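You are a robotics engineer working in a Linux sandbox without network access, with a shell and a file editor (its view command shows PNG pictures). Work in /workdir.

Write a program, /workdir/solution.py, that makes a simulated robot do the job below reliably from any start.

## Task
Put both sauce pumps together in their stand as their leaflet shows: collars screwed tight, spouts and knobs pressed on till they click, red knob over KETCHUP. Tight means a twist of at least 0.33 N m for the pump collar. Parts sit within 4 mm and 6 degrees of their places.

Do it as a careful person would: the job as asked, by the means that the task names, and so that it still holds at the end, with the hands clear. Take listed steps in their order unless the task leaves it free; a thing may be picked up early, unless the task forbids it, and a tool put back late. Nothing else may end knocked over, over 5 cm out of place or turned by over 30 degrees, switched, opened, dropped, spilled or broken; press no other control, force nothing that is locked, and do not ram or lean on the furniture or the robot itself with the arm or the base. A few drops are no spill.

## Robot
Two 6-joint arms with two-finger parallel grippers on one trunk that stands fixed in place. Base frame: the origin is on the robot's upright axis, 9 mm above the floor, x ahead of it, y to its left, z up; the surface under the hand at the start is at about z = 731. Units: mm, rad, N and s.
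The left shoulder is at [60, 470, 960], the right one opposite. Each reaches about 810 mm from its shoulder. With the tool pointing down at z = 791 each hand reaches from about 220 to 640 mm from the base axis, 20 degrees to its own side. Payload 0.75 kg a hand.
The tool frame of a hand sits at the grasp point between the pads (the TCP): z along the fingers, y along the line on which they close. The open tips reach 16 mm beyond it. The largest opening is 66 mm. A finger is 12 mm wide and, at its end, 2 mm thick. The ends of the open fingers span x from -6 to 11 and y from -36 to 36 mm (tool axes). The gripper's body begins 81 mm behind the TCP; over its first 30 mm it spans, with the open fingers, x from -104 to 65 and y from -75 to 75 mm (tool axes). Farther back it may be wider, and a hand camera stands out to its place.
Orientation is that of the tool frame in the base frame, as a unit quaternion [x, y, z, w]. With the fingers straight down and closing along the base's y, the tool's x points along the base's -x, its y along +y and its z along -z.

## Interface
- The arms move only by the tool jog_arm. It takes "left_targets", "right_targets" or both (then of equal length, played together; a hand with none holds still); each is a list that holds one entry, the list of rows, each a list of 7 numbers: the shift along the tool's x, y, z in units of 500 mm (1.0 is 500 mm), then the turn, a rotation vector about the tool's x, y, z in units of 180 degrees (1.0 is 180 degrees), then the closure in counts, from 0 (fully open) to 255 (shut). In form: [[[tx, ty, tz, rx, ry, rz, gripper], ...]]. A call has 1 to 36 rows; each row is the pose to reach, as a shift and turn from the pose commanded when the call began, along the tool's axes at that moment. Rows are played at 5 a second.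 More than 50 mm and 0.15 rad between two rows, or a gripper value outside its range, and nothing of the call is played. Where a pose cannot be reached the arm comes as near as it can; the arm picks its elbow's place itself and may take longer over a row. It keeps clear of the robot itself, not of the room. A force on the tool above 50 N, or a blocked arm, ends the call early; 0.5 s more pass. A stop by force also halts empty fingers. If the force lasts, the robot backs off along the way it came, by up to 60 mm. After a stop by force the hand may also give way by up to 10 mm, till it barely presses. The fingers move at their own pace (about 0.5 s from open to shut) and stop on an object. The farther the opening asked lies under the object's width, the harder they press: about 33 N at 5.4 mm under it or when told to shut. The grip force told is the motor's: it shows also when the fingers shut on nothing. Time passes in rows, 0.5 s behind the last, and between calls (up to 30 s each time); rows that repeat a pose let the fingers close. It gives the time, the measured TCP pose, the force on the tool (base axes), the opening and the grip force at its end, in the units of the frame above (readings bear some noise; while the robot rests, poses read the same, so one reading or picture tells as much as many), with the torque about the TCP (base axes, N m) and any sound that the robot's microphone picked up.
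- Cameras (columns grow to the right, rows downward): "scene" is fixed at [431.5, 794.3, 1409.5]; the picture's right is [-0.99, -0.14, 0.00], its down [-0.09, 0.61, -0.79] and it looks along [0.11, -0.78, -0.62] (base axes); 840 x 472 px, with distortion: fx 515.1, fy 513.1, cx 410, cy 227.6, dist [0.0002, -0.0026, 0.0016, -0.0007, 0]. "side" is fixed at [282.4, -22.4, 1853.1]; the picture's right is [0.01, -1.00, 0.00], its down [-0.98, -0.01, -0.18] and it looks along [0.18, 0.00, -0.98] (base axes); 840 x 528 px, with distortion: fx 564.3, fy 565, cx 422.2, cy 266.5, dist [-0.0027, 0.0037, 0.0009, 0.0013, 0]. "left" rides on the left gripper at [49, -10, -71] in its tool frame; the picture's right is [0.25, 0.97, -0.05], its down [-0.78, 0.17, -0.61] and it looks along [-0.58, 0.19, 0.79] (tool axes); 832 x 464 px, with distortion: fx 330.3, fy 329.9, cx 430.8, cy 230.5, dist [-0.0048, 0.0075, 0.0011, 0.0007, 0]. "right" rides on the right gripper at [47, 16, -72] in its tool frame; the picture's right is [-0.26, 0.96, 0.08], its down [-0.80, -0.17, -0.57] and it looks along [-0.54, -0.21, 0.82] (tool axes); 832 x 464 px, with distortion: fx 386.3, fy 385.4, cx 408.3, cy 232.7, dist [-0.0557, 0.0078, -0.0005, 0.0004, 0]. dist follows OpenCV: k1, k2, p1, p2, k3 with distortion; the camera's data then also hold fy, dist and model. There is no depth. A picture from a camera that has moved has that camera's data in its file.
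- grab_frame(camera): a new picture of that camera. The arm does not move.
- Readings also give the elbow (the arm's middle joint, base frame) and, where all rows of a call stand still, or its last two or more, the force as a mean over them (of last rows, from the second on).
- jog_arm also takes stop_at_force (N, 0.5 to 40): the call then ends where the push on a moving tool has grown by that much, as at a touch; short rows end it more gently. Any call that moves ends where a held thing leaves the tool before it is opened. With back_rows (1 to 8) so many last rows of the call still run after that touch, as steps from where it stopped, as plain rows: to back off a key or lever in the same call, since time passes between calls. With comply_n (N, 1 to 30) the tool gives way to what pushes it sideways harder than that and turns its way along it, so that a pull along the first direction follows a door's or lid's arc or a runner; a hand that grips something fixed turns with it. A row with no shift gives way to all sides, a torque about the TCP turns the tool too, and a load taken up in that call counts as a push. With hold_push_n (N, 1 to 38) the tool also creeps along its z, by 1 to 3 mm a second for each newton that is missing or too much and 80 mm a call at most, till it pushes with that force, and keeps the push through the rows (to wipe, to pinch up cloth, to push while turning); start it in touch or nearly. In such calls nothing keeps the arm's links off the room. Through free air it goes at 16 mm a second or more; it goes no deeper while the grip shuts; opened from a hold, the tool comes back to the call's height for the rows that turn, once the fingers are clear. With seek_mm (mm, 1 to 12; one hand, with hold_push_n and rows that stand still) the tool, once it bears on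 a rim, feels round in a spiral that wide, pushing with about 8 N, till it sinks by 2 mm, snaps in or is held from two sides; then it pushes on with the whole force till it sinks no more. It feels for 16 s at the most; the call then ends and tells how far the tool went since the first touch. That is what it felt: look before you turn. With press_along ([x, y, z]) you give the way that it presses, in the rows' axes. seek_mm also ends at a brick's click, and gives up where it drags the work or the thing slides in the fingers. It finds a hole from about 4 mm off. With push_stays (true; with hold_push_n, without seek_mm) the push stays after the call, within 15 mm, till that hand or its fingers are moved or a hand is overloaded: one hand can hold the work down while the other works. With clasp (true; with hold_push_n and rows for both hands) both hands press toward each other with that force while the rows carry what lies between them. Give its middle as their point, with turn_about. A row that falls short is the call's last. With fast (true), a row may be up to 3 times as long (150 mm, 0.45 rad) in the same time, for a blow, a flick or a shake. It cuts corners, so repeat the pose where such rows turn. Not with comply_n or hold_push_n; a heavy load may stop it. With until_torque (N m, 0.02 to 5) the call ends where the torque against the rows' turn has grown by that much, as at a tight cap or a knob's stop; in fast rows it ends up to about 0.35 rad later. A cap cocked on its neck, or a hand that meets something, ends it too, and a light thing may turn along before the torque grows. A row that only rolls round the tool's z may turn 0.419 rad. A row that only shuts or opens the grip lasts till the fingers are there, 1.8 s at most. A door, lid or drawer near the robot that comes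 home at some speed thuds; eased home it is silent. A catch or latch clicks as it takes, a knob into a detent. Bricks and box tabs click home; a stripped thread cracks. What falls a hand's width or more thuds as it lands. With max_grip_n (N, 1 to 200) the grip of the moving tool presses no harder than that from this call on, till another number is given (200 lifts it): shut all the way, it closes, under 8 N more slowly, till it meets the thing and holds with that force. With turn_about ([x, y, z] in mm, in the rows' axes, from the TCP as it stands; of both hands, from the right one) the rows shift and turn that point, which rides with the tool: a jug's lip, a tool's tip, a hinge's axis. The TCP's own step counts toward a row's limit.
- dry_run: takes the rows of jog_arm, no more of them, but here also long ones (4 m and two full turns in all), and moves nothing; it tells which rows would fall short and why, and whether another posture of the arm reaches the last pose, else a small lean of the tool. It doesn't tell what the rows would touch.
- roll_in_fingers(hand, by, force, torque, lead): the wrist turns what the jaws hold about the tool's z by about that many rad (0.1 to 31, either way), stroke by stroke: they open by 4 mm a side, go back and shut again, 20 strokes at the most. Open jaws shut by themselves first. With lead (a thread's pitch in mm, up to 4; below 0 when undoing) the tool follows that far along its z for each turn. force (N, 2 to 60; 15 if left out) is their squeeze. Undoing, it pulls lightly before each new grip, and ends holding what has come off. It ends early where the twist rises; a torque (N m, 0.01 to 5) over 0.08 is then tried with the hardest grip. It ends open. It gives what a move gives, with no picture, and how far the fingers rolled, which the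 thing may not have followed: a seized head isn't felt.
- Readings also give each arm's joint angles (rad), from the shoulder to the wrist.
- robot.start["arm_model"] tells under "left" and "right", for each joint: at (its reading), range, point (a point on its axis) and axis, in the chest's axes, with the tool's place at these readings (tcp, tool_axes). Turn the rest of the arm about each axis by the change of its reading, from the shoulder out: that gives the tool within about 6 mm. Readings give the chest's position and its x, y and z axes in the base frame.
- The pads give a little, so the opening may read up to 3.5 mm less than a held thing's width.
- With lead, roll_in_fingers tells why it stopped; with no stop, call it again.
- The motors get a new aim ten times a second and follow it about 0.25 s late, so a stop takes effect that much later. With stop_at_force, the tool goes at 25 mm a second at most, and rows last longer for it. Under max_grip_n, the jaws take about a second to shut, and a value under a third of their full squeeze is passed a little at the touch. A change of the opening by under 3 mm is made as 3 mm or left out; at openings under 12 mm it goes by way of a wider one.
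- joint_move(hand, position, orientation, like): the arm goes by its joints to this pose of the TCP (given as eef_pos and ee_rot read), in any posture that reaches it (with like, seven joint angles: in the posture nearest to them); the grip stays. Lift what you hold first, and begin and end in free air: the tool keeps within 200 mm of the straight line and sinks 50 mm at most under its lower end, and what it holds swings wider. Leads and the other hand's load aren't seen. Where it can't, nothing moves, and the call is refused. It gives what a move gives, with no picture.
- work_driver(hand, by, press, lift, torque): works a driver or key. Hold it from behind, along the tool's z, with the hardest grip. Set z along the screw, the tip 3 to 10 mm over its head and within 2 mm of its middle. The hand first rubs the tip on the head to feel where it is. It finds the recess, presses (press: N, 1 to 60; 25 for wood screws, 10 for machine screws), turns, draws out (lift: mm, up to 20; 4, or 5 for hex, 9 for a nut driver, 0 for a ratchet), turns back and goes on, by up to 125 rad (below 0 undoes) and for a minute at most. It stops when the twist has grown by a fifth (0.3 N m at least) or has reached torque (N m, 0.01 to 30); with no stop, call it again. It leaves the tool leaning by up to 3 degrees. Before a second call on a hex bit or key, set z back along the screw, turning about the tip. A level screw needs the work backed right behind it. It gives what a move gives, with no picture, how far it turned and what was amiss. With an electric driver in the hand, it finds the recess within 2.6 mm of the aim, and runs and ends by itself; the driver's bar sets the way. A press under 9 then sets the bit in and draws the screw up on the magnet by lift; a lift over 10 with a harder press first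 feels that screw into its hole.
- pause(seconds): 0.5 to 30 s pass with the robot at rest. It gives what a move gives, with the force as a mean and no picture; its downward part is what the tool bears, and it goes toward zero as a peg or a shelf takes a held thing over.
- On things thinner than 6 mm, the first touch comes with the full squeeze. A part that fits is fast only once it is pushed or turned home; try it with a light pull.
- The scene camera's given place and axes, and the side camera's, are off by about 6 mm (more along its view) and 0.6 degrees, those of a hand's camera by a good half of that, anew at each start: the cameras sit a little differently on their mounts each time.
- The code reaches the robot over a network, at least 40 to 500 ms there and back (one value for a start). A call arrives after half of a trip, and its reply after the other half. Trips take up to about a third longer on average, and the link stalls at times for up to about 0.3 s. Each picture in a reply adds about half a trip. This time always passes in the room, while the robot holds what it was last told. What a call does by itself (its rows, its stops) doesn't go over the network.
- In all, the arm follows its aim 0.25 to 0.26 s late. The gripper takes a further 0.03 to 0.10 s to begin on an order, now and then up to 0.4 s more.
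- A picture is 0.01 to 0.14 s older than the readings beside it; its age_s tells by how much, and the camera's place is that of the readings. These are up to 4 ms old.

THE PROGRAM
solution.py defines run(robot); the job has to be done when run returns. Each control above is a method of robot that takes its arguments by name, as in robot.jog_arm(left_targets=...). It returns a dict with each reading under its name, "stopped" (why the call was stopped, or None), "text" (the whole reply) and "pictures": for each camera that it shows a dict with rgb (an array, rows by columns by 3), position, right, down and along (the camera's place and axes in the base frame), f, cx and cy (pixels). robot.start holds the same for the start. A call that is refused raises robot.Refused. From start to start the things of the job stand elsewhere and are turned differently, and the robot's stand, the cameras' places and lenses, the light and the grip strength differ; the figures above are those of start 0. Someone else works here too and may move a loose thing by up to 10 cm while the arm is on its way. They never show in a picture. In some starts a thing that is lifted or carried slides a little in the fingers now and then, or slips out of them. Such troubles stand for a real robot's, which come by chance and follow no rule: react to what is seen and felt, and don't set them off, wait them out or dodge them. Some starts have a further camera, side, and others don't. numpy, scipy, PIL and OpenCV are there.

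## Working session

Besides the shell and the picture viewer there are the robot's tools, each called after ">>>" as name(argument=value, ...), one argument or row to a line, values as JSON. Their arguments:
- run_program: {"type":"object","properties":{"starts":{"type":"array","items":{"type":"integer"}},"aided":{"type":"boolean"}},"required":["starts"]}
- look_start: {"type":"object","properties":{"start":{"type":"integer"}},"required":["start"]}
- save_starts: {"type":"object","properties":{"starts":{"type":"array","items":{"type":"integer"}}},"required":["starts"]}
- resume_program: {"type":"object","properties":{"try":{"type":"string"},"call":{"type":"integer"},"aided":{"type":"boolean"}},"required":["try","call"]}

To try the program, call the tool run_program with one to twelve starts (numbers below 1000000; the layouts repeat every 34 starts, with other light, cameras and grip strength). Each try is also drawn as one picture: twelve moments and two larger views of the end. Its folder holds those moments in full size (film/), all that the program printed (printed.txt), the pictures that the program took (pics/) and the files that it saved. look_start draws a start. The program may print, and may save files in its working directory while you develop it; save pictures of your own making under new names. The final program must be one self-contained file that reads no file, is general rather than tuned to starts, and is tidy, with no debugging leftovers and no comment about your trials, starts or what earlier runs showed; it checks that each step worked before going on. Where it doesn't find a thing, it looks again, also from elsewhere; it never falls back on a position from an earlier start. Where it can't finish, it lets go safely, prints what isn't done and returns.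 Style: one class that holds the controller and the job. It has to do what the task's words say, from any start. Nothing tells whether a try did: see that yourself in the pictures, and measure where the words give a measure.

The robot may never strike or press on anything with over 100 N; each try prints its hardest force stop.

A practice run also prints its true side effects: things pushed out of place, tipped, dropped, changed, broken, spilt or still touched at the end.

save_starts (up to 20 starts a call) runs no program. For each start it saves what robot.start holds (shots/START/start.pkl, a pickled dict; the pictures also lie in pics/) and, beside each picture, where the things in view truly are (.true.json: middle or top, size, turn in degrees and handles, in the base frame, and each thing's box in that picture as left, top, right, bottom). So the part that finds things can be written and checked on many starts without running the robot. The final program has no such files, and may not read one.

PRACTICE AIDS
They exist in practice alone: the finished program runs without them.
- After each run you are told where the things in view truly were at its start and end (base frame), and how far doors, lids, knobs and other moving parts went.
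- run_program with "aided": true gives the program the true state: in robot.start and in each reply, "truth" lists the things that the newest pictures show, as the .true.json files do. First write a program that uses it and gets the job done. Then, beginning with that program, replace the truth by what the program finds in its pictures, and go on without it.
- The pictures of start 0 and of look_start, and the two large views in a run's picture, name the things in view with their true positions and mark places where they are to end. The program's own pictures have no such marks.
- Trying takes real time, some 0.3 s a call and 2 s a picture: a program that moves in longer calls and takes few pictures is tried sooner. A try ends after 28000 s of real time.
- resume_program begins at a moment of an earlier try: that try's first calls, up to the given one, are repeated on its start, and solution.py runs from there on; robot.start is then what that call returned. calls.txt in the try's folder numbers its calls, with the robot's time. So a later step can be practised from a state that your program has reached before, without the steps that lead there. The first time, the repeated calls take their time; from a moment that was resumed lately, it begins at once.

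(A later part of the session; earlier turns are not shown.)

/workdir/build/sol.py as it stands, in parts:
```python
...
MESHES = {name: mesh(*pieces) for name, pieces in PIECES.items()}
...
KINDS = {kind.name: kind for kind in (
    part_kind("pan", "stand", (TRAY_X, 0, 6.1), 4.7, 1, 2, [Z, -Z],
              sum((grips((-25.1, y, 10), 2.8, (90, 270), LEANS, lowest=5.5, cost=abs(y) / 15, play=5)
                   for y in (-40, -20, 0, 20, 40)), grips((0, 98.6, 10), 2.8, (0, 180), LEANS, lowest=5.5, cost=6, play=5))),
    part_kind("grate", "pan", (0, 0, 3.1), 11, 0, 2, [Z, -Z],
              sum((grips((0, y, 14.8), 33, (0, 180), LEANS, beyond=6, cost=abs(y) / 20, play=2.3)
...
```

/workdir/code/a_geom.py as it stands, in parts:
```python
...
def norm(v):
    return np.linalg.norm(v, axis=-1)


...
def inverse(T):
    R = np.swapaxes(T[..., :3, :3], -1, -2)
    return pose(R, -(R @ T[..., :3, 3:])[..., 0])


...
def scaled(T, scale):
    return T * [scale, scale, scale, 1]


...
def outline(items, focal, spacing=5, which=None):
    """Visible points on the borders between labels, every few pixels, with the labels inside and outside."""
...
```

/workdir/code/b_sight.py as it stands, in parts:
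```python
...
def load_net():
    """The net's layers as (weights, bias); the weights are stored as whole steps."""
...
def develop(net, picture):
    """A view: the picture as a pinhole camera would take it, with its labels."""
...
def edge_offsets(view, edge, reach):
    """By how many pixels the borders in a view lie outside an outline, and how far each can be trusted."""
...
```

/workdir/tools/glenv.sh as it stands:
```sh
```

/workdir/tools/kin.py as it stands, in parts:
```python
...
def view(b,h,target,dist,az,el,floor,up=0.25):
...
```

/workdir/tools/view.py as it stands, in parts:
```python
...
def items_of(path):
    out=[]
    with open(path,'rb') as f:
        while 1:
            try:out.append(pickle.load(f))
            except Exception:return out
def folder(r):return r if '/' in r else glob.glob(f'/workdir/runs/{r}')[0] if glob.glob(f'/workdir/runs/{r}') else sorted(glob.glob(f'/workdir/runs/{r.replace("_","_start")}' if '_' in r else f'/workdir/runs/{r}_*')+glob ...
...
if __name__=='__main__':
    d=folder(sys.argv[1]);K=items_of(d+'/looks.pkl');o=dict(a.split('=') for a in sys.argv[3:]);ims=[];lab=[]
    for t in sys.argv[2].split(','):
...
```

View /workdir/v/a.png

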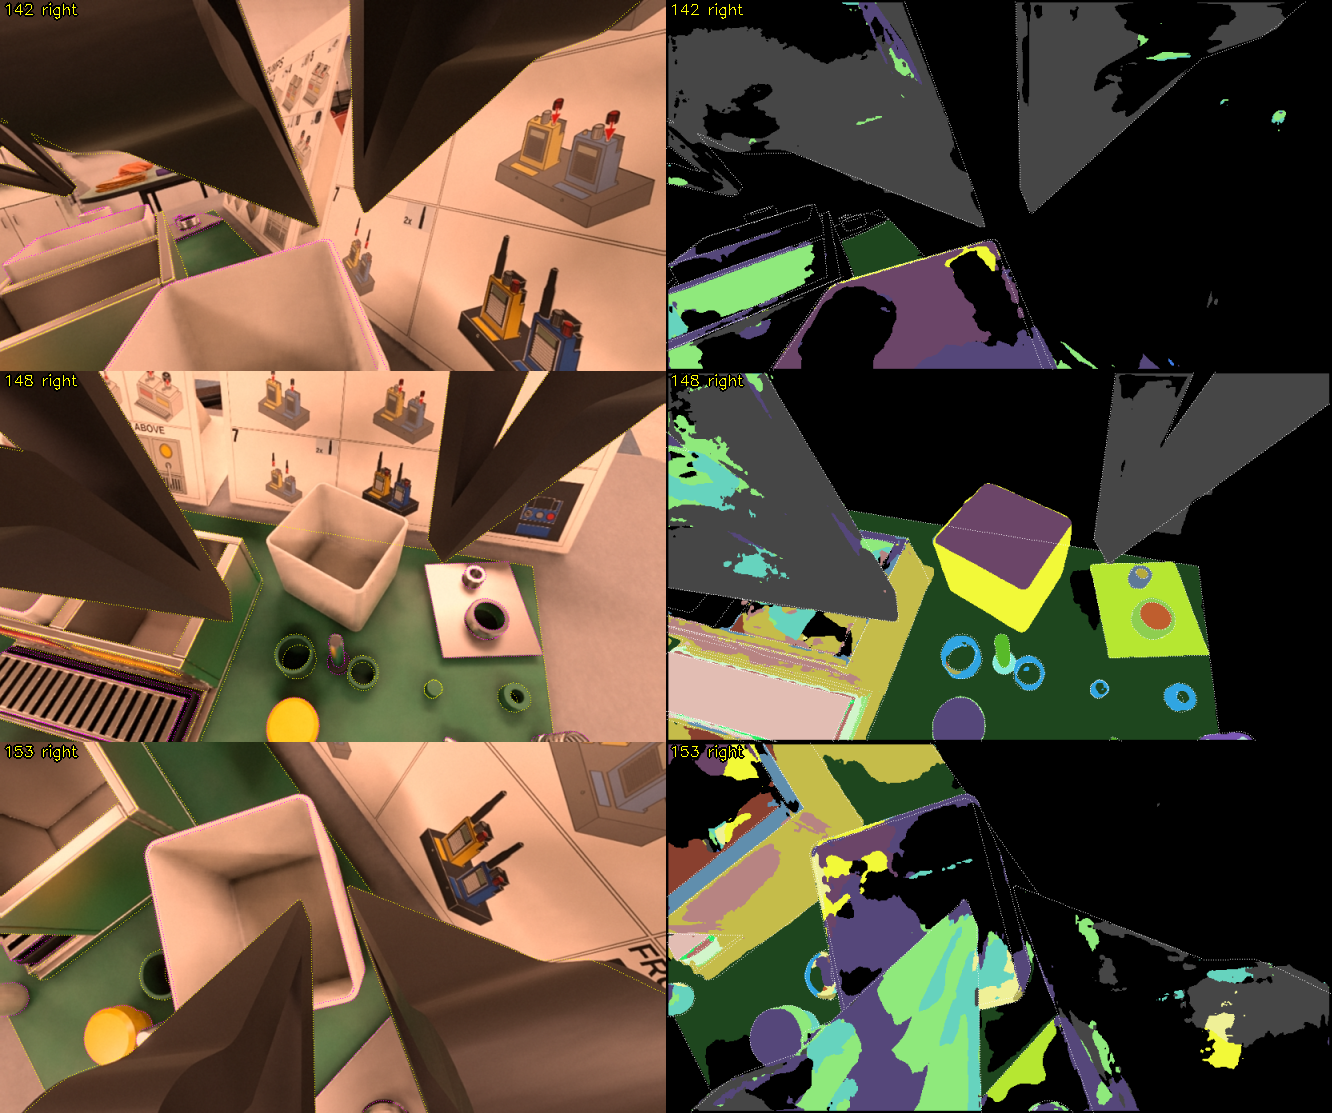

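```bash
cd /workdir && cat code/b_sight.py | cut -c1-200; cat tools/train.py | cut -c1-260
```

```text
# ------------------------------------------------------------------------------------------------- pictures

CHANNELS = (32, 48, 80, 96, 96)
COLOUR_MIX = np.array([[1.4, 8, 0], [1.4, -8, -8], [1.4, 0, 8]], "f")
BEYOND = 255


def load_net():
    """The net's layers as (weights, bias); the weights are stored as whole steps."""
    shapes = [(48, 32), (288, 32)]
    for a, b in zip(CHANNELS, CHANNELS[1:]):
        shapes += [(4 * a, b), (9 * b, b), (9 * b, b)]
    for a, b in zip(CHANNELS[::-1], CHANNELS[-2::-1]):
        shapes += [(a, b), (9 * b, b)]
    data, layers = io.BytesIO(lzma.decompress(base64.b85decode("".join(WEIGHTS.split())))), []
    for rows, columns in shapes + [(32, len(LABELS))]:
        step, bias = np.frombuffer(data.read(4 * columns), "<f2").astype("f").reshape(2, -1)
        layers.append((np.frombuffer(data.read(rows * columns), "i1").reshape(rows, columns) * step, bias))
    return layers


def segment(net, rgb):
    """The label of each pixel of an upright picture."""
    layers = iter(net)

    def relu(x):
        return np.maximum(x, 0)

    def mix(x):
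        weights, bias = next(layers)
        return (x.reshape(-1, len(weights)) @ weights + bias).reshape(*x.shape[:2], -1)

    def convolve(x):
        (weights, bias), (h, w, c) = next(layers), x.shape
        flat, y = np.pad(x, ((1, 2), (1, 1), (0, 0))).reshape(-1, c), np.tile(bias, (h * (w + 2), 1))
        for k, tap in enumerate(weights.reshape(9, c, -1)):
            y += flat[k // 3 * (w + 2) + k % 3:][:len(y)] @ tap
        return y.reshape(h, w + 2, -1)[:, :w]

    height, width = rgb.shape[:2]
    x = np.pad(rgb, ((0, -height % 32), (0, -width % 32), (0, 0)), "edge").astype("f")
    x = np.pad((np.sqrt(x / 255) - .62) @ COLOUR_MIX, ((1, 1), (1, 1), (0, 0)))
    x, finer = relu(convolve(relu(mix(np.lib.stride_tricks.sliding_window_view(x, (4, 4, 3))[::2, ::2])))), []
    for _ in CHANNELS[1:]:
        finer.append(x)
        x = relu(mix(x.reshape(x.shape[0] // 2, 2, x.shape[1] // 2, -1).swapaxes(1, 2)))
        x = relu(x + convolve(relu(convolve(x))))
    while finer:
        x = relu(finer.pop() + cv2.resize(mix(relu(x)), None, fx=2, fy=2))
        x = x + convolve(x)
    return cv2.resize(mix(x), None, fx=2, fy=2).argmax(2)[:height, :width].astype("u1")


def camera_pose(picture):
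    axes = np.transpose([picture["right"], picture["down"], picture["along"]])
    return pose(turn(turn_vector(axes)), picture["position"])


def develop(net, picture):
    """A view: the picture as a pinhole camera would take it, with its labels."""
    rgb, focal, cx, cy = np.ascontiguousarray(picture["rgb"], "u1"), picture["f"], picture["cx"], picture["cy"]
    real, ideal = (np.array([[focal, 0, cx], [0, fy, cy], [0, 0, 1]]) for fy in (picture.get("fy", focal), focal))
    distortion = np.array(picture.get("dist", np.zeros(5)), float)
    maps = cv2.initUndistortRectifyMap(real, distortion, None, ideal, rgb.shape[1::-1], cv2.CV_32FC1)
    rgb = cv2.remap(rgb, *maps, cv2.INTER_CUBIC, borderMode=cv2.BORDER_REPLICATE)
    quarters = round(np.arctan2(picture["right"][2], -picture["down"][2]) / (90 * DEG))
    labels = np.rot90(segment(net, np.rot90(rgb, quarters)), -quarters)
    labels = np.pad(np.where(labels == L.mustard, L.ketchup, labels)[3:-3, 3:-3], 3, constant_values=BEYOND)
    return Record(rgb=rgb, labels=labels, focal=focal, centre=np.array([cx, cy]), camera=None,
                  depth=np.broadcast_to(1e4, labels.shape))


def pixels_at(view, points):
    """The rows and columns of points (x, y) of the plane one unit before the camera."""
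    column, row = np.moveaxis((points * view.focal + view.centre + .5).astype(int), -1, 0)
    return row.clip(0, view.labels.shape[0] - 1), column.clip(0, view.labels.shape[1] - 1)


def labels_at(view, points):
    return view.labels[pixels_at(view, points)]


def flattened(points):
    return points[..., :2] / np.maximum(points[..., 2:], 1)


def rays_through(view, rows, columns):
    return np.c_[(np.c_[columns, rows] - view.centre) / view.focal, np.ones(len(rows))]


def edge_offsets(view, edge, reach):
    """By how many pixels the borders in a view lie outside an outline, and how far each can be trusted."""
    steps, each = reach[:, None] * np.linspace(-1, 1, 42), np.arange(len(reach))
    points = (edge.P[:, :2] / edge.P[:, 2:])[:, None] + edge.normal[:, None] * steps[..., None] / view.focal
    found = ALIKE[labels_at(view, points)]
    beyond = ALIKE[labels_at(view, points[:, 1:] + edge.normal[:, None] * 1.5 / view.focal)]
    inside = found == edge.inside[:, None]
    expected = (found[:, 1:] == edge.outside[:, None]) | (beyond == edge.outside[:, None])
    likely = expected | (np.maximum(beyond, found[:, 1:]) <= L.holder) & (edge.inside[:, None] > L.holder)
    middles = (steps[:, 1:] + steps[:, :-1]) / 2
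    doubt = np.where(inside[:, :-1] & ~inside[:, 1:] & likely, np.abs(middles) + ~expected * reach[:, None] / 2, np.inf)
    best = doubt.argmin(1)
    trust = np.isfinite(doubt[each, best]) * np.where(expected[each, best], 1, .4)
    hidden = (found[:, 14:28] == BEYOND) | (found[:, 14:28] == L.robot) & (edge.inside[:, None] != L.robot)
    return middles[each, best], trust, hidden.any(1)


"""python tools/train.py NAME STEPS LR REALSHARE [INIT] ; start several for more cores (shared weights)."""
import sys,os,glob,time,pickle,numpy as np,cv2
from scipy.linalg.blas import sgemm
from scipy.sparse import csr_matrix
sys.path.insert(0,'/workdir/src');from a_geom import LABELS,L
cv2.setNumThreads(1)
CH=[32,48,80,96,96];K=len(LABELS)
SH=[(48,32),(288,32)]
for a,b in zip(CH,CH[1:]):SH+=[(4*a,b),(9*b,b),(9*b,b)]
for a,b in zip(CH[::-1],CH[-2::-1]):SH+=[(a,b),(9*b,b)]
SH+=[(32,K)];NP=sum((a+1)*b for a,b in SH)
def views(f):
    o=0;W=[]
    for a,b in SH:m=f[o:o+(a+1)*b].reshape(a+1,b);W.append((m[:-1],m[-1]));o+=m.size
    return W
def edge0(y):y[0]=0;y[-1]=0;y[:,0]=0;y[:,-1]=0;return y
def pad(x):y=np.empty((x.shape[0]+2,x.shape[1]+2,x.shape[2]),'f');y[1:-1,1:-1]=x;return edge0(y)
def conv(x,W,y):
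    h,w,c=x.shape;X=x.reshape(-1,c);Yf=y.reshape(h*w,-1)[w+1:-w-1];B=990000//(c*c)//16*16;Wt=[k.T for k in W.reshape(9,c,-1)]
    for o in range(0,len(Yf),B):
        t=Yf[o:o+B].T;n=t.shape[1]
        for k in range(9):s=o+k//3*w+k%3;sgemm(1.,Wt[k],X[s:s+n].T,1.,t,0,0,1)
    return edge0(y)
def convb(x,W,g,G,dx):
    h,w,c=x.shape;X=x.reshape(-1,c);gf=g.reshape(h*w,-1)[w+1:-w-1];B=990000//(c*c)//16*16;Gt=[k.T for k in G[0].reshape(9,c,-1)]
    for o in range(0,len(gf),B):
        t=gf[o:o+B].T;n=t.shape[1]
        for k in range(9):s=o+k//3*w+k%3;sgemm(1.,t,X[s:s+n].T,1.,Gt[k],0,1,1)
    G[1][:]+=np.ones(len(gf),'f')@gf
    return conv(g,np.ascontiguousarray(W.reshape(9,c,-1)[::-1].transpose(0,2,1)),dx)
def full(x,b):y=np.empty_like(x);y.reshape(len(x),-1)[:]=np.tile(b,x.shape[1]);return y
def relu(x):return np.maximum(x,0,out=x)
MIX=np.array([[1.4,8,0],[1.4,-8,-8],[1.4,0,8]],'f')
def prep(rgb):return cv2.transform(cv2.LUT(rgb,(np.sqrt(np.arange(256)/255)-.62).astype('f')),MIX.T)
def upb(g):
    """adjoint of bilinear doubling; g is padded"""
    g=g.copy();g[0]=g[1];g[-1]=g[-2];g[:,0]=g[:,1];g[:,-1]=g[:,-2];a=g[1:-2:2]+g[2:-1:2];a*=3;a+=g[:-3:2];a+=g[3::2];b=a[:,1:-2:2]+a[:,2:-1:2];b*=3;b+=a[:,:-3:2];b+=a[:,3::2];b*=1/16;return b
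def forward(W,rgb):
    x=pad(prep(rgb));h,w=rgb.shape[0]//2,rgb.shape[1]//2
    c0=np.lib.stride_tricks.as_strided(x,(h,w,4,12),(x.strides[0]*2,24,x.strides[0],4)).reshape(-1,48);a0=pad(relu(c0@W[0][0]+W[0][1]).reshape(h,w,-1));e=[relu(conv(a0,W[1][0],full(a0,W[1][1])))];D=[];Up=[];i=2
    for l in range(4):
        h//=2;w//=2;c=e[-1][1:-1,1:-1].reshape(h,2,w,-1).transpose(0,2,1,3).reshape(h*w,-1);a=pad(relu(c@W[i][0]+W[i][1]).reshape(h,w,-1));b=relu(conv(a,W[i+1][0],full(a,W[i+1][1])));e.append(relu(conv(b,W[i+2][0],a+W[i+2][1])));D.append((c,a,b));i+=3
    x=e[4]
    for l in(3,2,1,0):
        c=x[1:-1,1:-1].reshape(h*w,-1);a=e[l].copy();a[1:-1,1:-1]+=cv2.resize((c@W[i][0]+W[i][1]).reshape(h,w,-1),(2*w,2*h));relu(a);h*=2;w*=2;x=conv(a,W[i+1][0],a+W[i+1][1])
        if l:relu(x)
        Up.append((c,a,x));i+=2
    return x,(c0,a0,e,D,Up)
def backward(W,G,g,tape):
    c0,a0,e,D,Up=tape;i=len(W)-1;ge=[]
    def lin(i,c,g):G[i][0][:]+=c.T@g;G[i][1][:]+=np.ones(len(g),'f')@g
    for l in range(4):
        i-=2;c,a,x=Up[3-l]
        if l:g*=x>0
        g=convb(a,W[i+1][0],g,G[i+1],g.copy());g*=a>0;ge.append(g);u=upb(g);uf=u.reshape(len(c),-1);lin(i,c,uf);g=pad((uf@W[i][0].T).reshape(*u.shape[:2],-1))
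    for l in(3,2,1,0):
        i-=3;c,a,b=D[l];g*=e[l+1]>0;gb=convb(b,W[i+2][0],g,G[i+2],np.zeros_like(b));gb*=b>0;g=convb(a,W[i+1][0],gb,G[i+1],g);g*=a>0;h,w=a.shape[0]-2,a.shape[1]-2;gf=g[1:-1,1:-1].reshape(h*w,-1);lin(i,c,gf)
        g=ge[l];g[1:-1,1:-1]+=(gf@W[i][0].T).reshape(h,w,2,-1).transpose(0,2,1,3).reshape(2*h,2*w,-1)
    g*=e[0]>0;g=convb(a0,W[1][0],g,G[1],np.zeros_like(a0));g*=a0>0;lin(0,c0,g[1:-1,1:-1].reshape(len(c0),-1))
def logits(W,rgb):
    h,w=rgb.shape[:2];x=forward(W,np.pad(rgb,((0,-h%32),(0,-w%32),(0,0)),'edge'))[0][1:h//2+1,1:w//2+1];return x@W[-1][0]+W[-1][1]
IMP=np.ones(256,'f')*1.6;IMP[[L.room,L.mat,L.robot]]=.45;IMP[[L.holder,L.wall,L.well,L.ketchup,L.mustard]]=.9;IMP[[L.ball,L.socket,L.socket_in,L.plug,L.piston,L.rod,L.collar_in,L.stem,L.hub,L.bore,L.spring_end,L.flange]]=2.6
def augment(rgb,r,m=1):
    U,G=r.uniform,r.normal;v=(np.arange(256)[:,None]/255)*np.exp(G(0,.035,3)+G(0,.03)*np.array([1,-1,1])+np.clip(G(0,.15),-.45,.25));k=U(.7,.95);v=np.where(v>k,k+(1-k)*np.tanh((v-k)/(1-k)),v)**np.exp(G(0,.1));b=U(-.04,.04)
    x=cv2.LUT(rgb,((v*(U(.94,1)-b)+b)*255).astype('f')[:,None]);s=U(.8,1.2);x=cv2.transform(x,np.eye(3)*s+(1-s)/3);t=.3+.85*U(0,1)**(1/m**2);x=cv2.GaussianBlur(x,(0,0),t)
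    o=r.integers(0,256,2);n=NOISE[r.integers(3)][o[0]:o[0]+x.shape[0],o[1]:o[1]+x.shape[1]];x=cv2.scaleAdd(n,U(0,2.1)**2*m,x)
    if r.random()<.7*m:a=U(0,m);x=cv2.addWeighted(x,1+a,cv2.GaussianBlur(x,(0,0),U(.9,1.6)),-a,0)
    return cv2.convertScaleAbs(relu(x))
def sample(lab,r,n=3072):
    k=np.ones((3,3),'u1');hi=cv2.dilate(lab,k);imp=cv2.LUT(lab,IMP);b=((hi!=cv2.erode(lab,k))&(hi<255))*cv2.dilate(imp,k)**1.3
    s=cv2.resize(b+imp**2*.012,None,fx=.25,fy=.25,interpolation=cv2.INTER_AREA);w=cv2.GaussianBlur(s,(0,0),.7)+cv2.GaussianBlur(s,(0,0),3)*.4+.008;c=np.cumsum(w.ravel());j=np.searchsorted(c,(np.arange(n)+r.random())/(n+1)*c[-1])
    y=j//w.shape[1]*4+r.integers(0,4,n);x=j%w.shape[1]*4+r.integers(0,4,n);ok=lab[y,x]<255;return y[ok],x[ok],min(1.6,(w.mean()/.12)**.6)
def one(W,G,rgb,lab,r):
    y,x,wt=sample(lab*(lab!=254),r)
    if len(y)<50:return 0,0
    f,tape=forward(W,rgb);h,w,c=f.shape;fy=np.clip(y/2+.75,1,h-2.001);fx=np.clip(x/2+.75,1,w-2.001);iy,ix=fy.astype(int),fx.astype(int);fy-=iy;fx-=ix;i=iy*w+ix;n=len(i)
    S=csr_matrix((np.c_[(1-fy)*(1-fx),(1-fy)*fx,fy*(1-fx),fy*fx].astype('f').ravel(),np.c_[i,i+1,i+w,i+w+1].ravel(),np.arange(n+1)*4),(n,h*w));p=S@f.reshape(-1,c);z=p@W[-1][0]+W[-1][1];z-=z.max(1)[:,None];np.maximum(z,-22,out=z);np.exp(z,out=z);z/=z.sum(1)[:,N
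    if G is not None:
        z-=.0002/K;z[np.arange(n),t]-=.9998;z*=np.float32(wt/3072);G[-1][0][:]+=p.T@z;G[-1][1][:]+=z.sum(0);backward(W,G,edge0((S.T@(z@W[-1][0].T)).reshape(h,w,c)),tape)
    return -np.log(pt).mean()*wt,wt
def ortho(M):
    M=M/(np.linalg.norm(M)+1e-12)
    for _ in range(5):A=M.T@M;M=3.4445*M+M@(-4.775*A+2.0315*A@A)
    return M
def quantise(f,step=.2):
    o=f.copy();ints=[];scales=[]
    for w,b in views(o):
        s=np.float16(np.sqrt((w**2).mean(0))*step*min(1,(w.size/30000)**.5)*(1.15 if w.size>3e4 else .9)+1e-4);s=np.maximum(s,np.float16(np.abs(w).max(0)/120));q=np.round(w/s);w[:]=q*s;b[:]=np.float16(b);ints.append(q.astype('i1'));scales+=[s,np.float16(b)]
    return o,ints,scales
_n=np.random.default_rng(0).normal(0,1,(680,680,4)).astype('f');_n=_n[...,:3]*.6+_n[...,3:]*.8;NOISE=[_n,cv2.GaussianBlur(_n,(0,0),.55)*1.7,cv2.GaussianBlur(_n,(0,0),.9)*2.4]
def fetch(fs,r):
    with open(fs[r.integers(len(fs))],'rb') as f:n=(os.fstat(f.fileno()).st_size-128)//262144;a=np.frombuffer(os.pread(f.fileno(),262144,128+262144*int(r.integers(n))),'u1').reshape(256,256,4)
    if r.random()<.5:a=a[:,::-1]
    if r.random()<.04:a=np.rot90(a,r.integers(4))
    return augment(np.ascontiguousarray(a[...,:3]),r),np.ascontiguousarray(a[...,3])
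def index():
    I=sum((pickle.load(open(f,'rb')) for f in glob.glob('/workdir/data/real/*.idx')),[]);w=np.array([i[2] for i in I])**.7;return I,np.cumsum(w/max(w.sum(),1e-9))
def ungreen(rgb,mat,to):
    x=rgb.astype('f');w=np.array([-1,1,0],'f');g=cv2.GaussianBlur(x@w-.035*x[...,1],(0,0),.6)/max(mat@w-.035*mat[1],12)
    return (x+np.clip(g,0,1.25)[...,None]*(to-mat).astype('f'))
def table_colour(mat,r):return np.minimum(mat[1]*r.uniform(1.1,1.9),225)*np.exp(r.normal(0,.025,3))
CUT=[]
def paste(rgb,lab,mat,r,count):
    if not CUT:CUT.extend(v for k,v in pickle.load(open('/workdir/data/cut.pkl','rb')).items() for _ in range(int(1+2*(k[1]>0))*(3 if k[0]=='barrel' else 2 if k[0] in('ball','spring','spout','plunger') else 1)))
    h,w=lab.shape;x=rgb.astype('f');good=np.flatnonzero(((lab==0)*(rgb[...,1]>90)|(lab==L.mat)&(r.random()<.5)|(lab>3)&(r.random()<.15))[::8,::8])
    for _ in range(count*(len(good)>60)):
        v=CUT[r.integers(len(CUT))];c,m=v[r.integers(len(v))];j=good[r.integers(len(good))];at=np.array([j%(w//8),j//(w//8)])*8;s=min(np.exp(r.normal(.05,.22)),220/max(c.shape[:2]))
        y=(ungreen(c[...,:3],m,table_colour(m,r)) if lab[at[1],at[0]]!=L.mat else c[...,:3].astype('f'))*np.float32(np.clip(mat[1]/m[1],.75,1.3)**.7);l=c[...,3]
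        if r.random()<.5:y,l=y[:,::-1],l[:,::-1]
        A=cv2.getRotationMatrix2D((c.shape[1]/2,c.shape[0]/2),r.uniform(-180,180)*(1 if r.random()<.7 else .15),s);A[:,2]+=at-np.array(c.shape[1::-1])/2
        l2=cv2.warpAffine(np.ascontiguousarray(l),A,(w,h),flags=cv2.INTER_NEAREST);front=(lab!=L.robot)&(lab!=255);al=cv2.warpAffine(cv2.GaussianBlur((l>0).astype('f'),(0,0),r.uniform(.6,1.1)),A,(w,h))
        sg=max(c.shape[:2])*s*r.uniform(.03,.12);sh=cv2.warpAffine(cv2.GaussianBlur(al[::4,::4],(0,0),sg/4+.3),np.c_[4*np.eye(2),r.normal(0,sg,2)],(w,h));x*=(1-r.uniform(0,.45)*sh*front)[...,None]
        x+=(al*front)[...,None]*(cv2.warpAffine(np.ascontiguousarray(y),A,(w,h),flags=cv2.INTER_CUBIC,borderMode=cv2.BORDER_REPLICATE)-x);lab=np.where((l2>0)&front,l2,lab)
    return cv2.convertScaleAbs(relu(x)),lab
def fetch_real(ix,r,open_=None):
    if open_ is None:open_=r.random()<.25
    f,cs,_=ix[0][np.searchsorted(ix[1],r.random()*.99999)]
    try:a=np.load(f,mmap_mode='r')
    except Exception:return fetch_real(ix,r)
    t=np.array(a[4::12,4::12]);t=t[t[...,3]==L.mat][:,:3];mat=np.percentile(t,65,axis=0) if len(t)>20 else np.array([55.,115,90])
    H,Wd=a.shape[:2];h,w=[(256,256),(256,256),(224,320),(320,416)][r.integers(4)];c=cs[r.integers(len(cs))]+r.normal(0,25,2);u=r.random()
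    if open_:
        t=np.array(a[4::12,4::12]);g=t[...,1].astype('f');flat=(t[...,3]==L.mat)|(t[...,3]==0)&(g>100)&(cv2.dilate(g,None)-cv2.erode(g,None)<30);flat=cv2.blur(flat.astype('f'),(h//12,h//12),borderType=cv2.BORDER_CONSTANT);j=np.flatnonzero(flat>.5)
        if len(j)<r.uniform(1,300) or (t[...,3]==L.mat).mean()<.08:return fetch_real(ix,r,True)
        j=r.choice(j);c=np.array([j%flat.shape[1],j//flat.shape[1]])*12.
    if u<.45:
        x,y=np.clip(c-[w/2,h/2],0,[Wd-w,H-h]).astype(int);a=a[y:y+h,x:x+w];rgb,lab=a[...,:3],a[...,3]
    else:
        s=np.exp(r.normal(0,.16));c=np.clip(c,np.array([w,h])*.42/s,[Wd-w*.42/s,H-h*.42/s]);A=cv2.getRotationMatrix2D(tuple(c),r.normal(0,14),s);A[:,2]+=np.array([w,h])/2-c
        rgb=cv2.warpAffine(a,A,(w,h),flags=cv2.INTER_CUBIC,borderMode=cv2.BORDER_REPLICATE)[...,:3];lab=cv2.warpAffine(a,A,(w,h),flags=cv2.INTER_NEAREST,borderValue=(255,)*4)[...,3]
    if r.random()<.5:rgb,lab=rgb[:,::-1],lab[:,::-1]
    bare=r.random()<.3+.2*open_ and (lab[::8,::8]==L.mat).mean()>.2
    if r.random()<.03+.4*(f.endswith('side.npy') or bare):k=r.integers(4);rgb,lab=np.rot90(rgb,k),np.rot90(lab,k)
    rgb,lab=np.ascontiguousarray(rgb),np.ascontiguousarray(lab)
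    if bare:rgb=cv2.convertScaleAbs(relu(ungreen(rgb,mat,table_colour(mat,r))));lab=np.where(lab==L.holder,255,lab*(lab!=L.mat)).astype('u1')
    if r.random()<.1+.8*open_:rgb,lab=paste(rgb,lab,mat,r,r.integers(1,3)+2*open_)
    return augment(np.ascontiguousarray(rgb),r,.6),np.ascontiguousarray(lab)
if __name__=='__main__':
    name,steps,lr,share=sys.argv[1],int(sys.argv[2]),float(sys.argv[3]),float(sys.argv[4]);r=np.random.default_rng();path=f'/dev/shm/{name}.bin';new=not os.path.exists(path);M=np.asarray(np.memmap(path,'f','w+' if new else 'r+',shape=(3*NP+1,)));P,M1,M2=M[:-1]
    if new:
        for k,(w,b) in enumerate(views(P)):w[:]=r.normal(0,(2/len(w))**.5*(.4 if k in(4,7,10,13) or k>13 else 1),w.shape)
        if len(sys.argv)>5:P[:]=np.load(sys.argv[5])
    acc=np.zeros((2,2));t0=time.time();done=0
    while M[-1]<steps:
        if done%50==0:fs=[glob.glob('/workdir/data/syn_*.npy'),index()]
        u=M[-1]/steps;g=np.zeros(NP,'f');G=views(g);W=views(quantise(P)[0] if share and u>.85 else P.copy())
        for b in range(8):k=int(r.random()<share);acc[k]+=one(W,G,*(fetch,fetch_real)[k](fs[k],r),r)
        n=np.linalg.norm(g)
        if not np.isfinite(n):continue
        g/=n;M[-1]+=1;s=int(M[-1]);e=np.float32(lr*min(s/150,1,(1-u)/.7+.003));M1*=.92;M1+=.08*g;M2*=.995;M2+=.005*g*g+1e-20;ad=views(M1/(np.sqrt(M2/np.float32(1-.995**s))+1e-7))
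        for k,((w,b),(m,_),(a,ab)) in enumerate(zip(views(P),views(M1*.92+.08*g),ad)):
            w*=1-e*.03;w-=e*(a*1.5 if k==len(SH)-1 else ortho(m)*np.float32(3.2*max(1,w.shape[1]/len(w))**.5));b-=e*ab
        done+=1
        if done%250==0:print(s,(acc[:,0]/(acc[:,1]+1e-9)).round(4),round(time.time()-t0),flush=True);acc*=0;np.save(f'/workdir/data/{name}.npy',P)
    np.save(f'/workdir/data/{name}.npy',P)
```

```bash
cd /workdir && . tools/env.sh; cat > tools/casts.py <<'E'
import glob,cv2,numpy as np,os,pickle
def cast(rgb):
    x=cv2.resize(rgb,None,fx=.125,fy=.125,interpolation=cv2.INTER_AREA).reshape(-1,3).astype('f');x=x[(x.min(1)>60)&(x.max(1)<250)];l=np.log(x);l-=l.mean(1)[:,None];c=np.median(l,0)
    for s in(.15,.1,.06,.04):w=np.exp(-((l-c)**2).sum(1)/s/s/2);c=w@l/w.sum()
    return c,np.median(x[w>.5].mean(1)),(w>.5).mean()
if __name__=='__main__':
  R=[]
  for d in sorted(glob.glob('shots/*')+glob.glob('runs/0[23]*')):
    for cam in('left','right','scene','side'):
        f=sorted(glob.glob(f'{d}/pics/00?_{cam}.png'))
        if f:R.append((d,cam,*cast(cv2.imread(f[0])[...,::-1])))
  pickle.dump(R,open('/tmp/casts.pkl','wb'))
  for cam in('left','right','scene','side'):
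    C=np.array([r[2] for r in R if r[1]==cam]);B=np.array([r[3] for r in R if r[1]==cam]);print(cam,len(C),'mean',C.mean(0).round(3),'sd',C.std(0).round(3),'r-b',np.percentile(C[:,0]-C[:,2],[0,2,10,50,90,98,100]).round(2),'g',np.percentile(C[:,1],[0,2,50,98,100]).round(2),'bright',np.percentile(B,[0,2,10,50,90,98,100]).round())
  for r in sorted(R,key=lambda r:-np.linalg.norm(r[2]))[:14]:print(r[0],r[1],r[2].round(2),round(r[3]),round(r[4],2))
E
python tools/casts.py; ls runs/030_start212/pics | head
```

```text
left 102 mean [ 0.02   0.011 -0.032] sd [0.037 0.027 0.041] r-b [-0.11 -0.08 -0.04  0.05  0.14  0.21  0.3 ] g [-0.05 -0.04  0.01  0.06  0.06] bright [134. 142. 153. 174. 210. 220. 225.]
right 102 mean [ 0.026  0.008 -0.034] sd [0.048 0.025 0.044] r-b [-0.12 -0.1  -0.05  0.05  0.15  0.21  0.52] g [-0.04 -0.04  0.01  0.05  0.07] bright [131. 140. 154. 180. 204. 220. 229.]
scene 102 mean [ 0.034  0.009 -0.044] sd [0.037 0.023 0.035] r-b [-0.11 -0.08 -0.01  0.08  0.16  0.2   0.22] g [-0.05 -0.04  0.01  0.05  0.06] bright [126. 131. 138. 154. 171. 178. 198.]
side 102 mean [ 0.037  0.005 -0.042] sd [0.045 0.026 0.042] r-b [-0.2  -0.05 -0.02  0.07  0.18  0.24  0.37] g [-0.05 -0.05  0.01  0.06  0.07] bright [115. 126. 138. 157. 177. 184. 189.]
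runs/030_start212 right [ 0.28 -0.04 -0.24] 154 0.67
shots/43 side [ 0.21 -0.05 -0.16] 162 0.55
shots/31 left [ 0.15  0.   -0.15] 158 0.57
shots/42 side [ 0.13 -0.01 -0.13] 144 0.67
runs/025_start166 side [ 0.11  0.02 -0.13] 148 0.52
runs/026_start166 side [ 0.11  0.02 -0.13] 148 0.52
shots/31 right [ 0.13 -0.02 -0.11] 146 0.63
runs/029_start180 scene [ 0.1   0.03 -0.12] 157 0.56
runs/027_start175 right [ 0.09  0.02 -0.12] 178 0.59
runs/023_start111 scene [ 0.13 -0.05 -0.07] 154 0.68
shots/28 side [ 0.11  0.   -0.11] 137 0.63
runs/030_start215 left [ 0.09  0.03 -0.12] 140 0.61
runs/029_start191 right [ 0.12 -0.02 -0.1 ] 168 0.74
shots/18 side [-0.12  0.05  0.07] 165 0.52
000_left.json
000_left.png
000_right.json
000_right.png
000_scene.json
000_scene.png
000_side.json
000_side.png
001_left.json
001_left.png
```

```bash
cd /workdir && . tools/env.sh; sed -n 1,40p tools/view.py | cut -c1-240; cat > tools/wb.py <<'E'
"""python tools/wb.py RUN.. : share of outline points matched, per camera, with other colour corrections"""
from dev import *
import view,casts
net=load_net();MEAN=np.array([.026,.008,-.034])
def quality(k,rgb):
    v=develop(net,{**k['pic'],'rgb':rgb},*[np.ones(3)]*(develop.__code__.co_argcount>2));C=inverse(k['C']);items=[(MESHES[f[0]],scaled(C@f[1],f[2])) for f in k['frames']]
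    which=[i for i,f in enumerate(k['frames']) if f[0] in KINDS or f[0]=='stand'];e=outline(items,v.focal,9,which);g=np.hypot(.6,.2*v.focal/e.P[:,2]);o,t,h=edge_offsets(v,e,5*g)
    return ((t>0)&(np.abs(o)<2.5*g)&~h).sum()/((~h).sum()+5)
if __name__=='__main__':
  for r in sys.argv[1:]:
    d=view.folder(r);K=list(view.items_of(d+'/looks.pkl'))
    for cam in('left','right'):
        c,b,_=casts.cast(cv2.imread(f'{d}/pics/000_{cam}.png')[...,::-1]);ks=[k for k in K if k['name']==cam];ks=ks[3::len(ks)//8];Q=[];cs=[]
        for k in ks:
            rgb=cv2.imread(f'{d}/pics/{k["n"]:03}_{cam}.png')[...,::-1];cs.append(np.r_[casts.cast(rgb)[0],rgb.mean()])
            Q.append([quality(k,np.clip(rgb*g,0,255).round()) for g in(1,np.exp(MEAN-c),np.exp(MEAN-c)*(178/b))])
        print(r,cam,(100*c).round(),round(b),'sd',(np.std(cs,0)*[100,100,100,1]).round(),(100*np.mean(Q,0)).round(1),flush=True)
E
(python tools/wb.py 030_212 030_215 029_191 030_218 030_223 > /tmp/w1.txt & python tools/wb.py 030_214 030_204 030_206 030_209 030_226 > /tmp/w2.txt; wait); cat /tmp/w1.txt /tmp/w2.txt
```

```text
"""python tools/view.py RUN N[:cam][,N..] [zoom=part#|held|shape] [mode=o|r|l] [cols=3] [r=60] [px=400]"""
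import sys,glob,pickle,numpy as np,cv2
sys.path[:0]=['/workdir/tools','/workdir/build']
from sol import *
from sheet import sheet
PAL=np.random.default_rng(3).integers(40,255,(256,3)).astype('u1');PAL[0]=0;PAL[1]=(30,70,30);PAL[3]=70;PAL[255]=0
def items_of(path):
    out=[]
    with open(path,'rb') as f:
        while 1:
            try:out.append(pickle.load(f))
            except Exception:return out
def folder(r):return r if '/' in r else glob.glob(f'/workdir/runs/{r}')[0] if glob.glob(f'/workdir/runs/{r}') else sorted(glob.glob(f'/workdir/runs/{r.replace("_","_start")}' if '_' in r else f'/workdir/runs/{r}_*')+glob.glob(f'/workdir/run
def undist(bgr,p):
    real,ideal=(np.array([[p['f'],0,p['cx']],[0,fy,p['cy']],[0,0,1]]) for fy in(p.get('fy',p['f']),p['f']))
    return cv2.remap(bgr,*cv2.initUndistortRectifyMap(real,np.array(p.get('dist',np.zeros(5)),float),None,ideal,bgr.shape[1::-1],cv2.CV_32FC1),cv2.INTER_CUBIC,borderMode=cv2.BORDER_REPLICATE)
INDEX={}
def file_of(d,k):
    if d not in INDEX:
        import json;INDEX[d]={}
        for f in sorted(glob.glob(d+'/pics/*.json')):
            if '.true' not in f:j=json.load(open(f));INDEX[d].setdefault((tuple(j['position']),tuple(j['along']),j.get('age_s')),f[:-4]+'png')
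    p=k['pic'];return INDEX[d].get((tuple(map(float,p['position'])),tuple(map(float,p['along'])),p.get('age_s')),f"{d}/pics/{k['n']:03}_{k['name']}.png")
def image(d,k):return undist(cv2.imread(file_of(d,k)),k['pic'])
def draw(bgr,k,mode='o',zoom=None,r=60,px=400):
    p=k['pic'];Ci=inverse(k['C']);f=p['f'];cen=np.array([p['cx'],p['cy']]);h,w=bgr.shape[:2];ang=np.arctan2(p['right'][2],-p['down'][2])
    if mode=='l':bgr=PAL[k['labels'] if k['labels'].ndim==2 and k['labels'].shape[1]>1 else cv2.imdecode(k['labels'],0)]
    A=np.eye(3)[:2];size=(w,h)
    if k['name'] in HANDS and abs(ang)>np.pi/2:A=np.array([[-1.,0,w-1],[0,-1,h-1]])
    if zoom is not None:
        if zoom=='tips':P=apply(Ci@min(k['tools'].values(),key=lambda t:np.abs(apply(Ci@t[0],TIPS)[:2]).sum()/max(apply(Ci@t[0],TIPS)[2],1))[0],TIPS)
        elif ',' in zoom:P=apply(Ci,np.array(eval(zoom),float))
        else:
            g=[x for x in k['frames'] if x[0]!='finger' and(zoom=='held' and x[5] or str(x[4])==zoom or x[0]==zoom)]
            P=min((apply(scaled(Ci@x[1],x[2]),MESHES[x[0]].middle) for x in g),key=lambda P:norm(P[:2])+1e3*(P[2]<0)) if g else np.array([0,0,100.])
        m=P[:2]/P[2]*f+cen;s=px/2/(r*f/P[2]);A=cv2.getRotationMatrix2D(tuple(m),np.degrees(ang),s);A[:,2]+=px/2-m;size=(px,px)
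    im=cv2.warpAffine(bgr,A,size,flags=cv2.INTER_NEAREST if mode=='l' else cv2.INTER_CUBIC)
    if mode!='r':
        e=outline([(MESHES[x[0]],scaled(Ci@x[1],x[2])) for x in k['frames']],f,3 if zoom is None else 5/s);uv=(e.P[:,:2]/e.P[:,2:]*f+cen)@A[:,:2].T+A[:,2]
        for (u,v),i in zip(uv,e.item):[ WARN:0@0.807] global loadsave.cpp:275 findDecoder imread_('/workdir/runs/030_start214/pics/011_left.png'): can't open/read file: check file path/integrity
Traceback (most recent call last):
  File "/workdir/tools/wb.py", line 15, in <module>
    rgb=cv2.imread(f'{d}/pics/{k["n"]:03}_{cam}.png')[...,::-1];cs.append(np.r_[casts.cast(rgb)[0],rgb.mean()])
        ~~~~~~~~~~~~~~~~~~~~~~~~~~~~~~~~~~~~~~~~~~~~~^^^^^^^^^^
TypeError: 'NoneType' object is not subscriptable
[ WARN:0@1.359] global loadsave.cpp:275 findDecoder imread_('/workdir/runs/030_start212/pics/034_left.png'): can't open/read file: check file path/integrity
Traceback (most recent call last):
  File "/workdir/tools/wb.py", line 15, in <module>
    rgb=cv2.imread(f'{d}/pics/{k["n"]:03}_{cam}.png')[...,::-1];cs.append(np.r_[casts.cast(rgb)[0],rgb.mean()])
        ~~~~~~~~~~~~~~~~~~~~~~~~~~~~~~~~~~~~~~~~~~~~~^^^^^^^^^^
TypeError: 'NoneType' object is not subscriptable
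```

```bash
cd /workdir && . tools/env.sh; sed -i 's|cv2.imread(f.{d}/pics/{k\["n"\]:03}_{cam}.png.)|cv2.imread(view.file_of(d,k))|' tools/wb.py
(python tools/wb.py 030_212 030_215 029_191 030_218 030_223 > /tmp/w1.txt & python tools/wb.py 030_214 030_204 030_206 030_209 030_226 > /tmp/w2.txt; wait); cat /tmp/w1.txt /tmp/w2.txt
```

```text
030_212 left [ 4.  1. -5.] 153 sd [ 1.  0.  1. 22.] [81.1 81.1 81.5]
030_212 right [ 28.  -4. -24.] 154 sd [1. 1. 2. 8.] [36.7 70.7 70.3]
030_215 left [  9.   3. -12.] 140 sd [1. 1. 2. 6.] [60.3 60.5 60.3]
030_215 right [ 4.  4. -8.] 183 sd [ 1.  0.  2. 11.] [62.3 62.  61.9]
029_191 left [ 5.  2. -7.] 155 sd [1. 0. 1. 8.] [79.4 79.4 79.3]
029_191 right [ 12.  -2. -10.] 168 sd [ 1.  0.  1. 11.] [67.1 67.4 67.3]
030_218 left [ 3. -3. -0.] 156 sd [ 1.  0.  1. 11.] [81.6 81.6 81.9]
030_218 right [-0.  5. -5.] 157 sd [1. 0. 1. 7.] [78.  78.3 78.6]
030_223 left [ 3. -4.  1.] 184 sd [ 1.  1.  2. 10.] [82.7 82.8 82.8]
030_223 right [ 1.  1. -2.] 161 sd [ 1.  0.  1. 12.] [86.7 86.8 86.8]
030_214 left [-4. -0.  4.] 173 sd [1. 1. 2. 8.] [83.6 82.9 82.8]
030_214 right [-7.  5.  2.] 155 sd [1. 0. 1. 5.] [77.5 77.8 78.2]
030_204 left [ 10.   1. -10.] 165 sd [1. 0. 1. 6.] [80.9 81.  81.1]
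030_204 right [ 5.  4. -9.] 164 sd [1. 0. 1. 9.] [80.6 80.8 79.8]
030_206 left [ 4.  2. -6.] 225 sd [ 7.  8.  1. 10.] [84.1 84.3 83.9]
030_206 right [ 5.  3. -8.] 178 sd [ 5.  6.  1. 13.] [78.3 78.6 78.4]
030_209 left [ 10.   2. -11.] 180 sd [8. 8. 1. 8.] [76.9 77.1 77.2]
030_209 right [ 3. -1. -1.] 193 sd [ 1.  0.  1. 15.] [79.2 79.1 79.3]
030_226 left [-0.  4. -3.] 172 sd [11.  9.  2.  8.] [78.8 79.2 79. ]
030_226 right [ 0.  2. -2.] 173 sd [ 1.  0.  1. 12.] [71.3 71.5 71.1]
```

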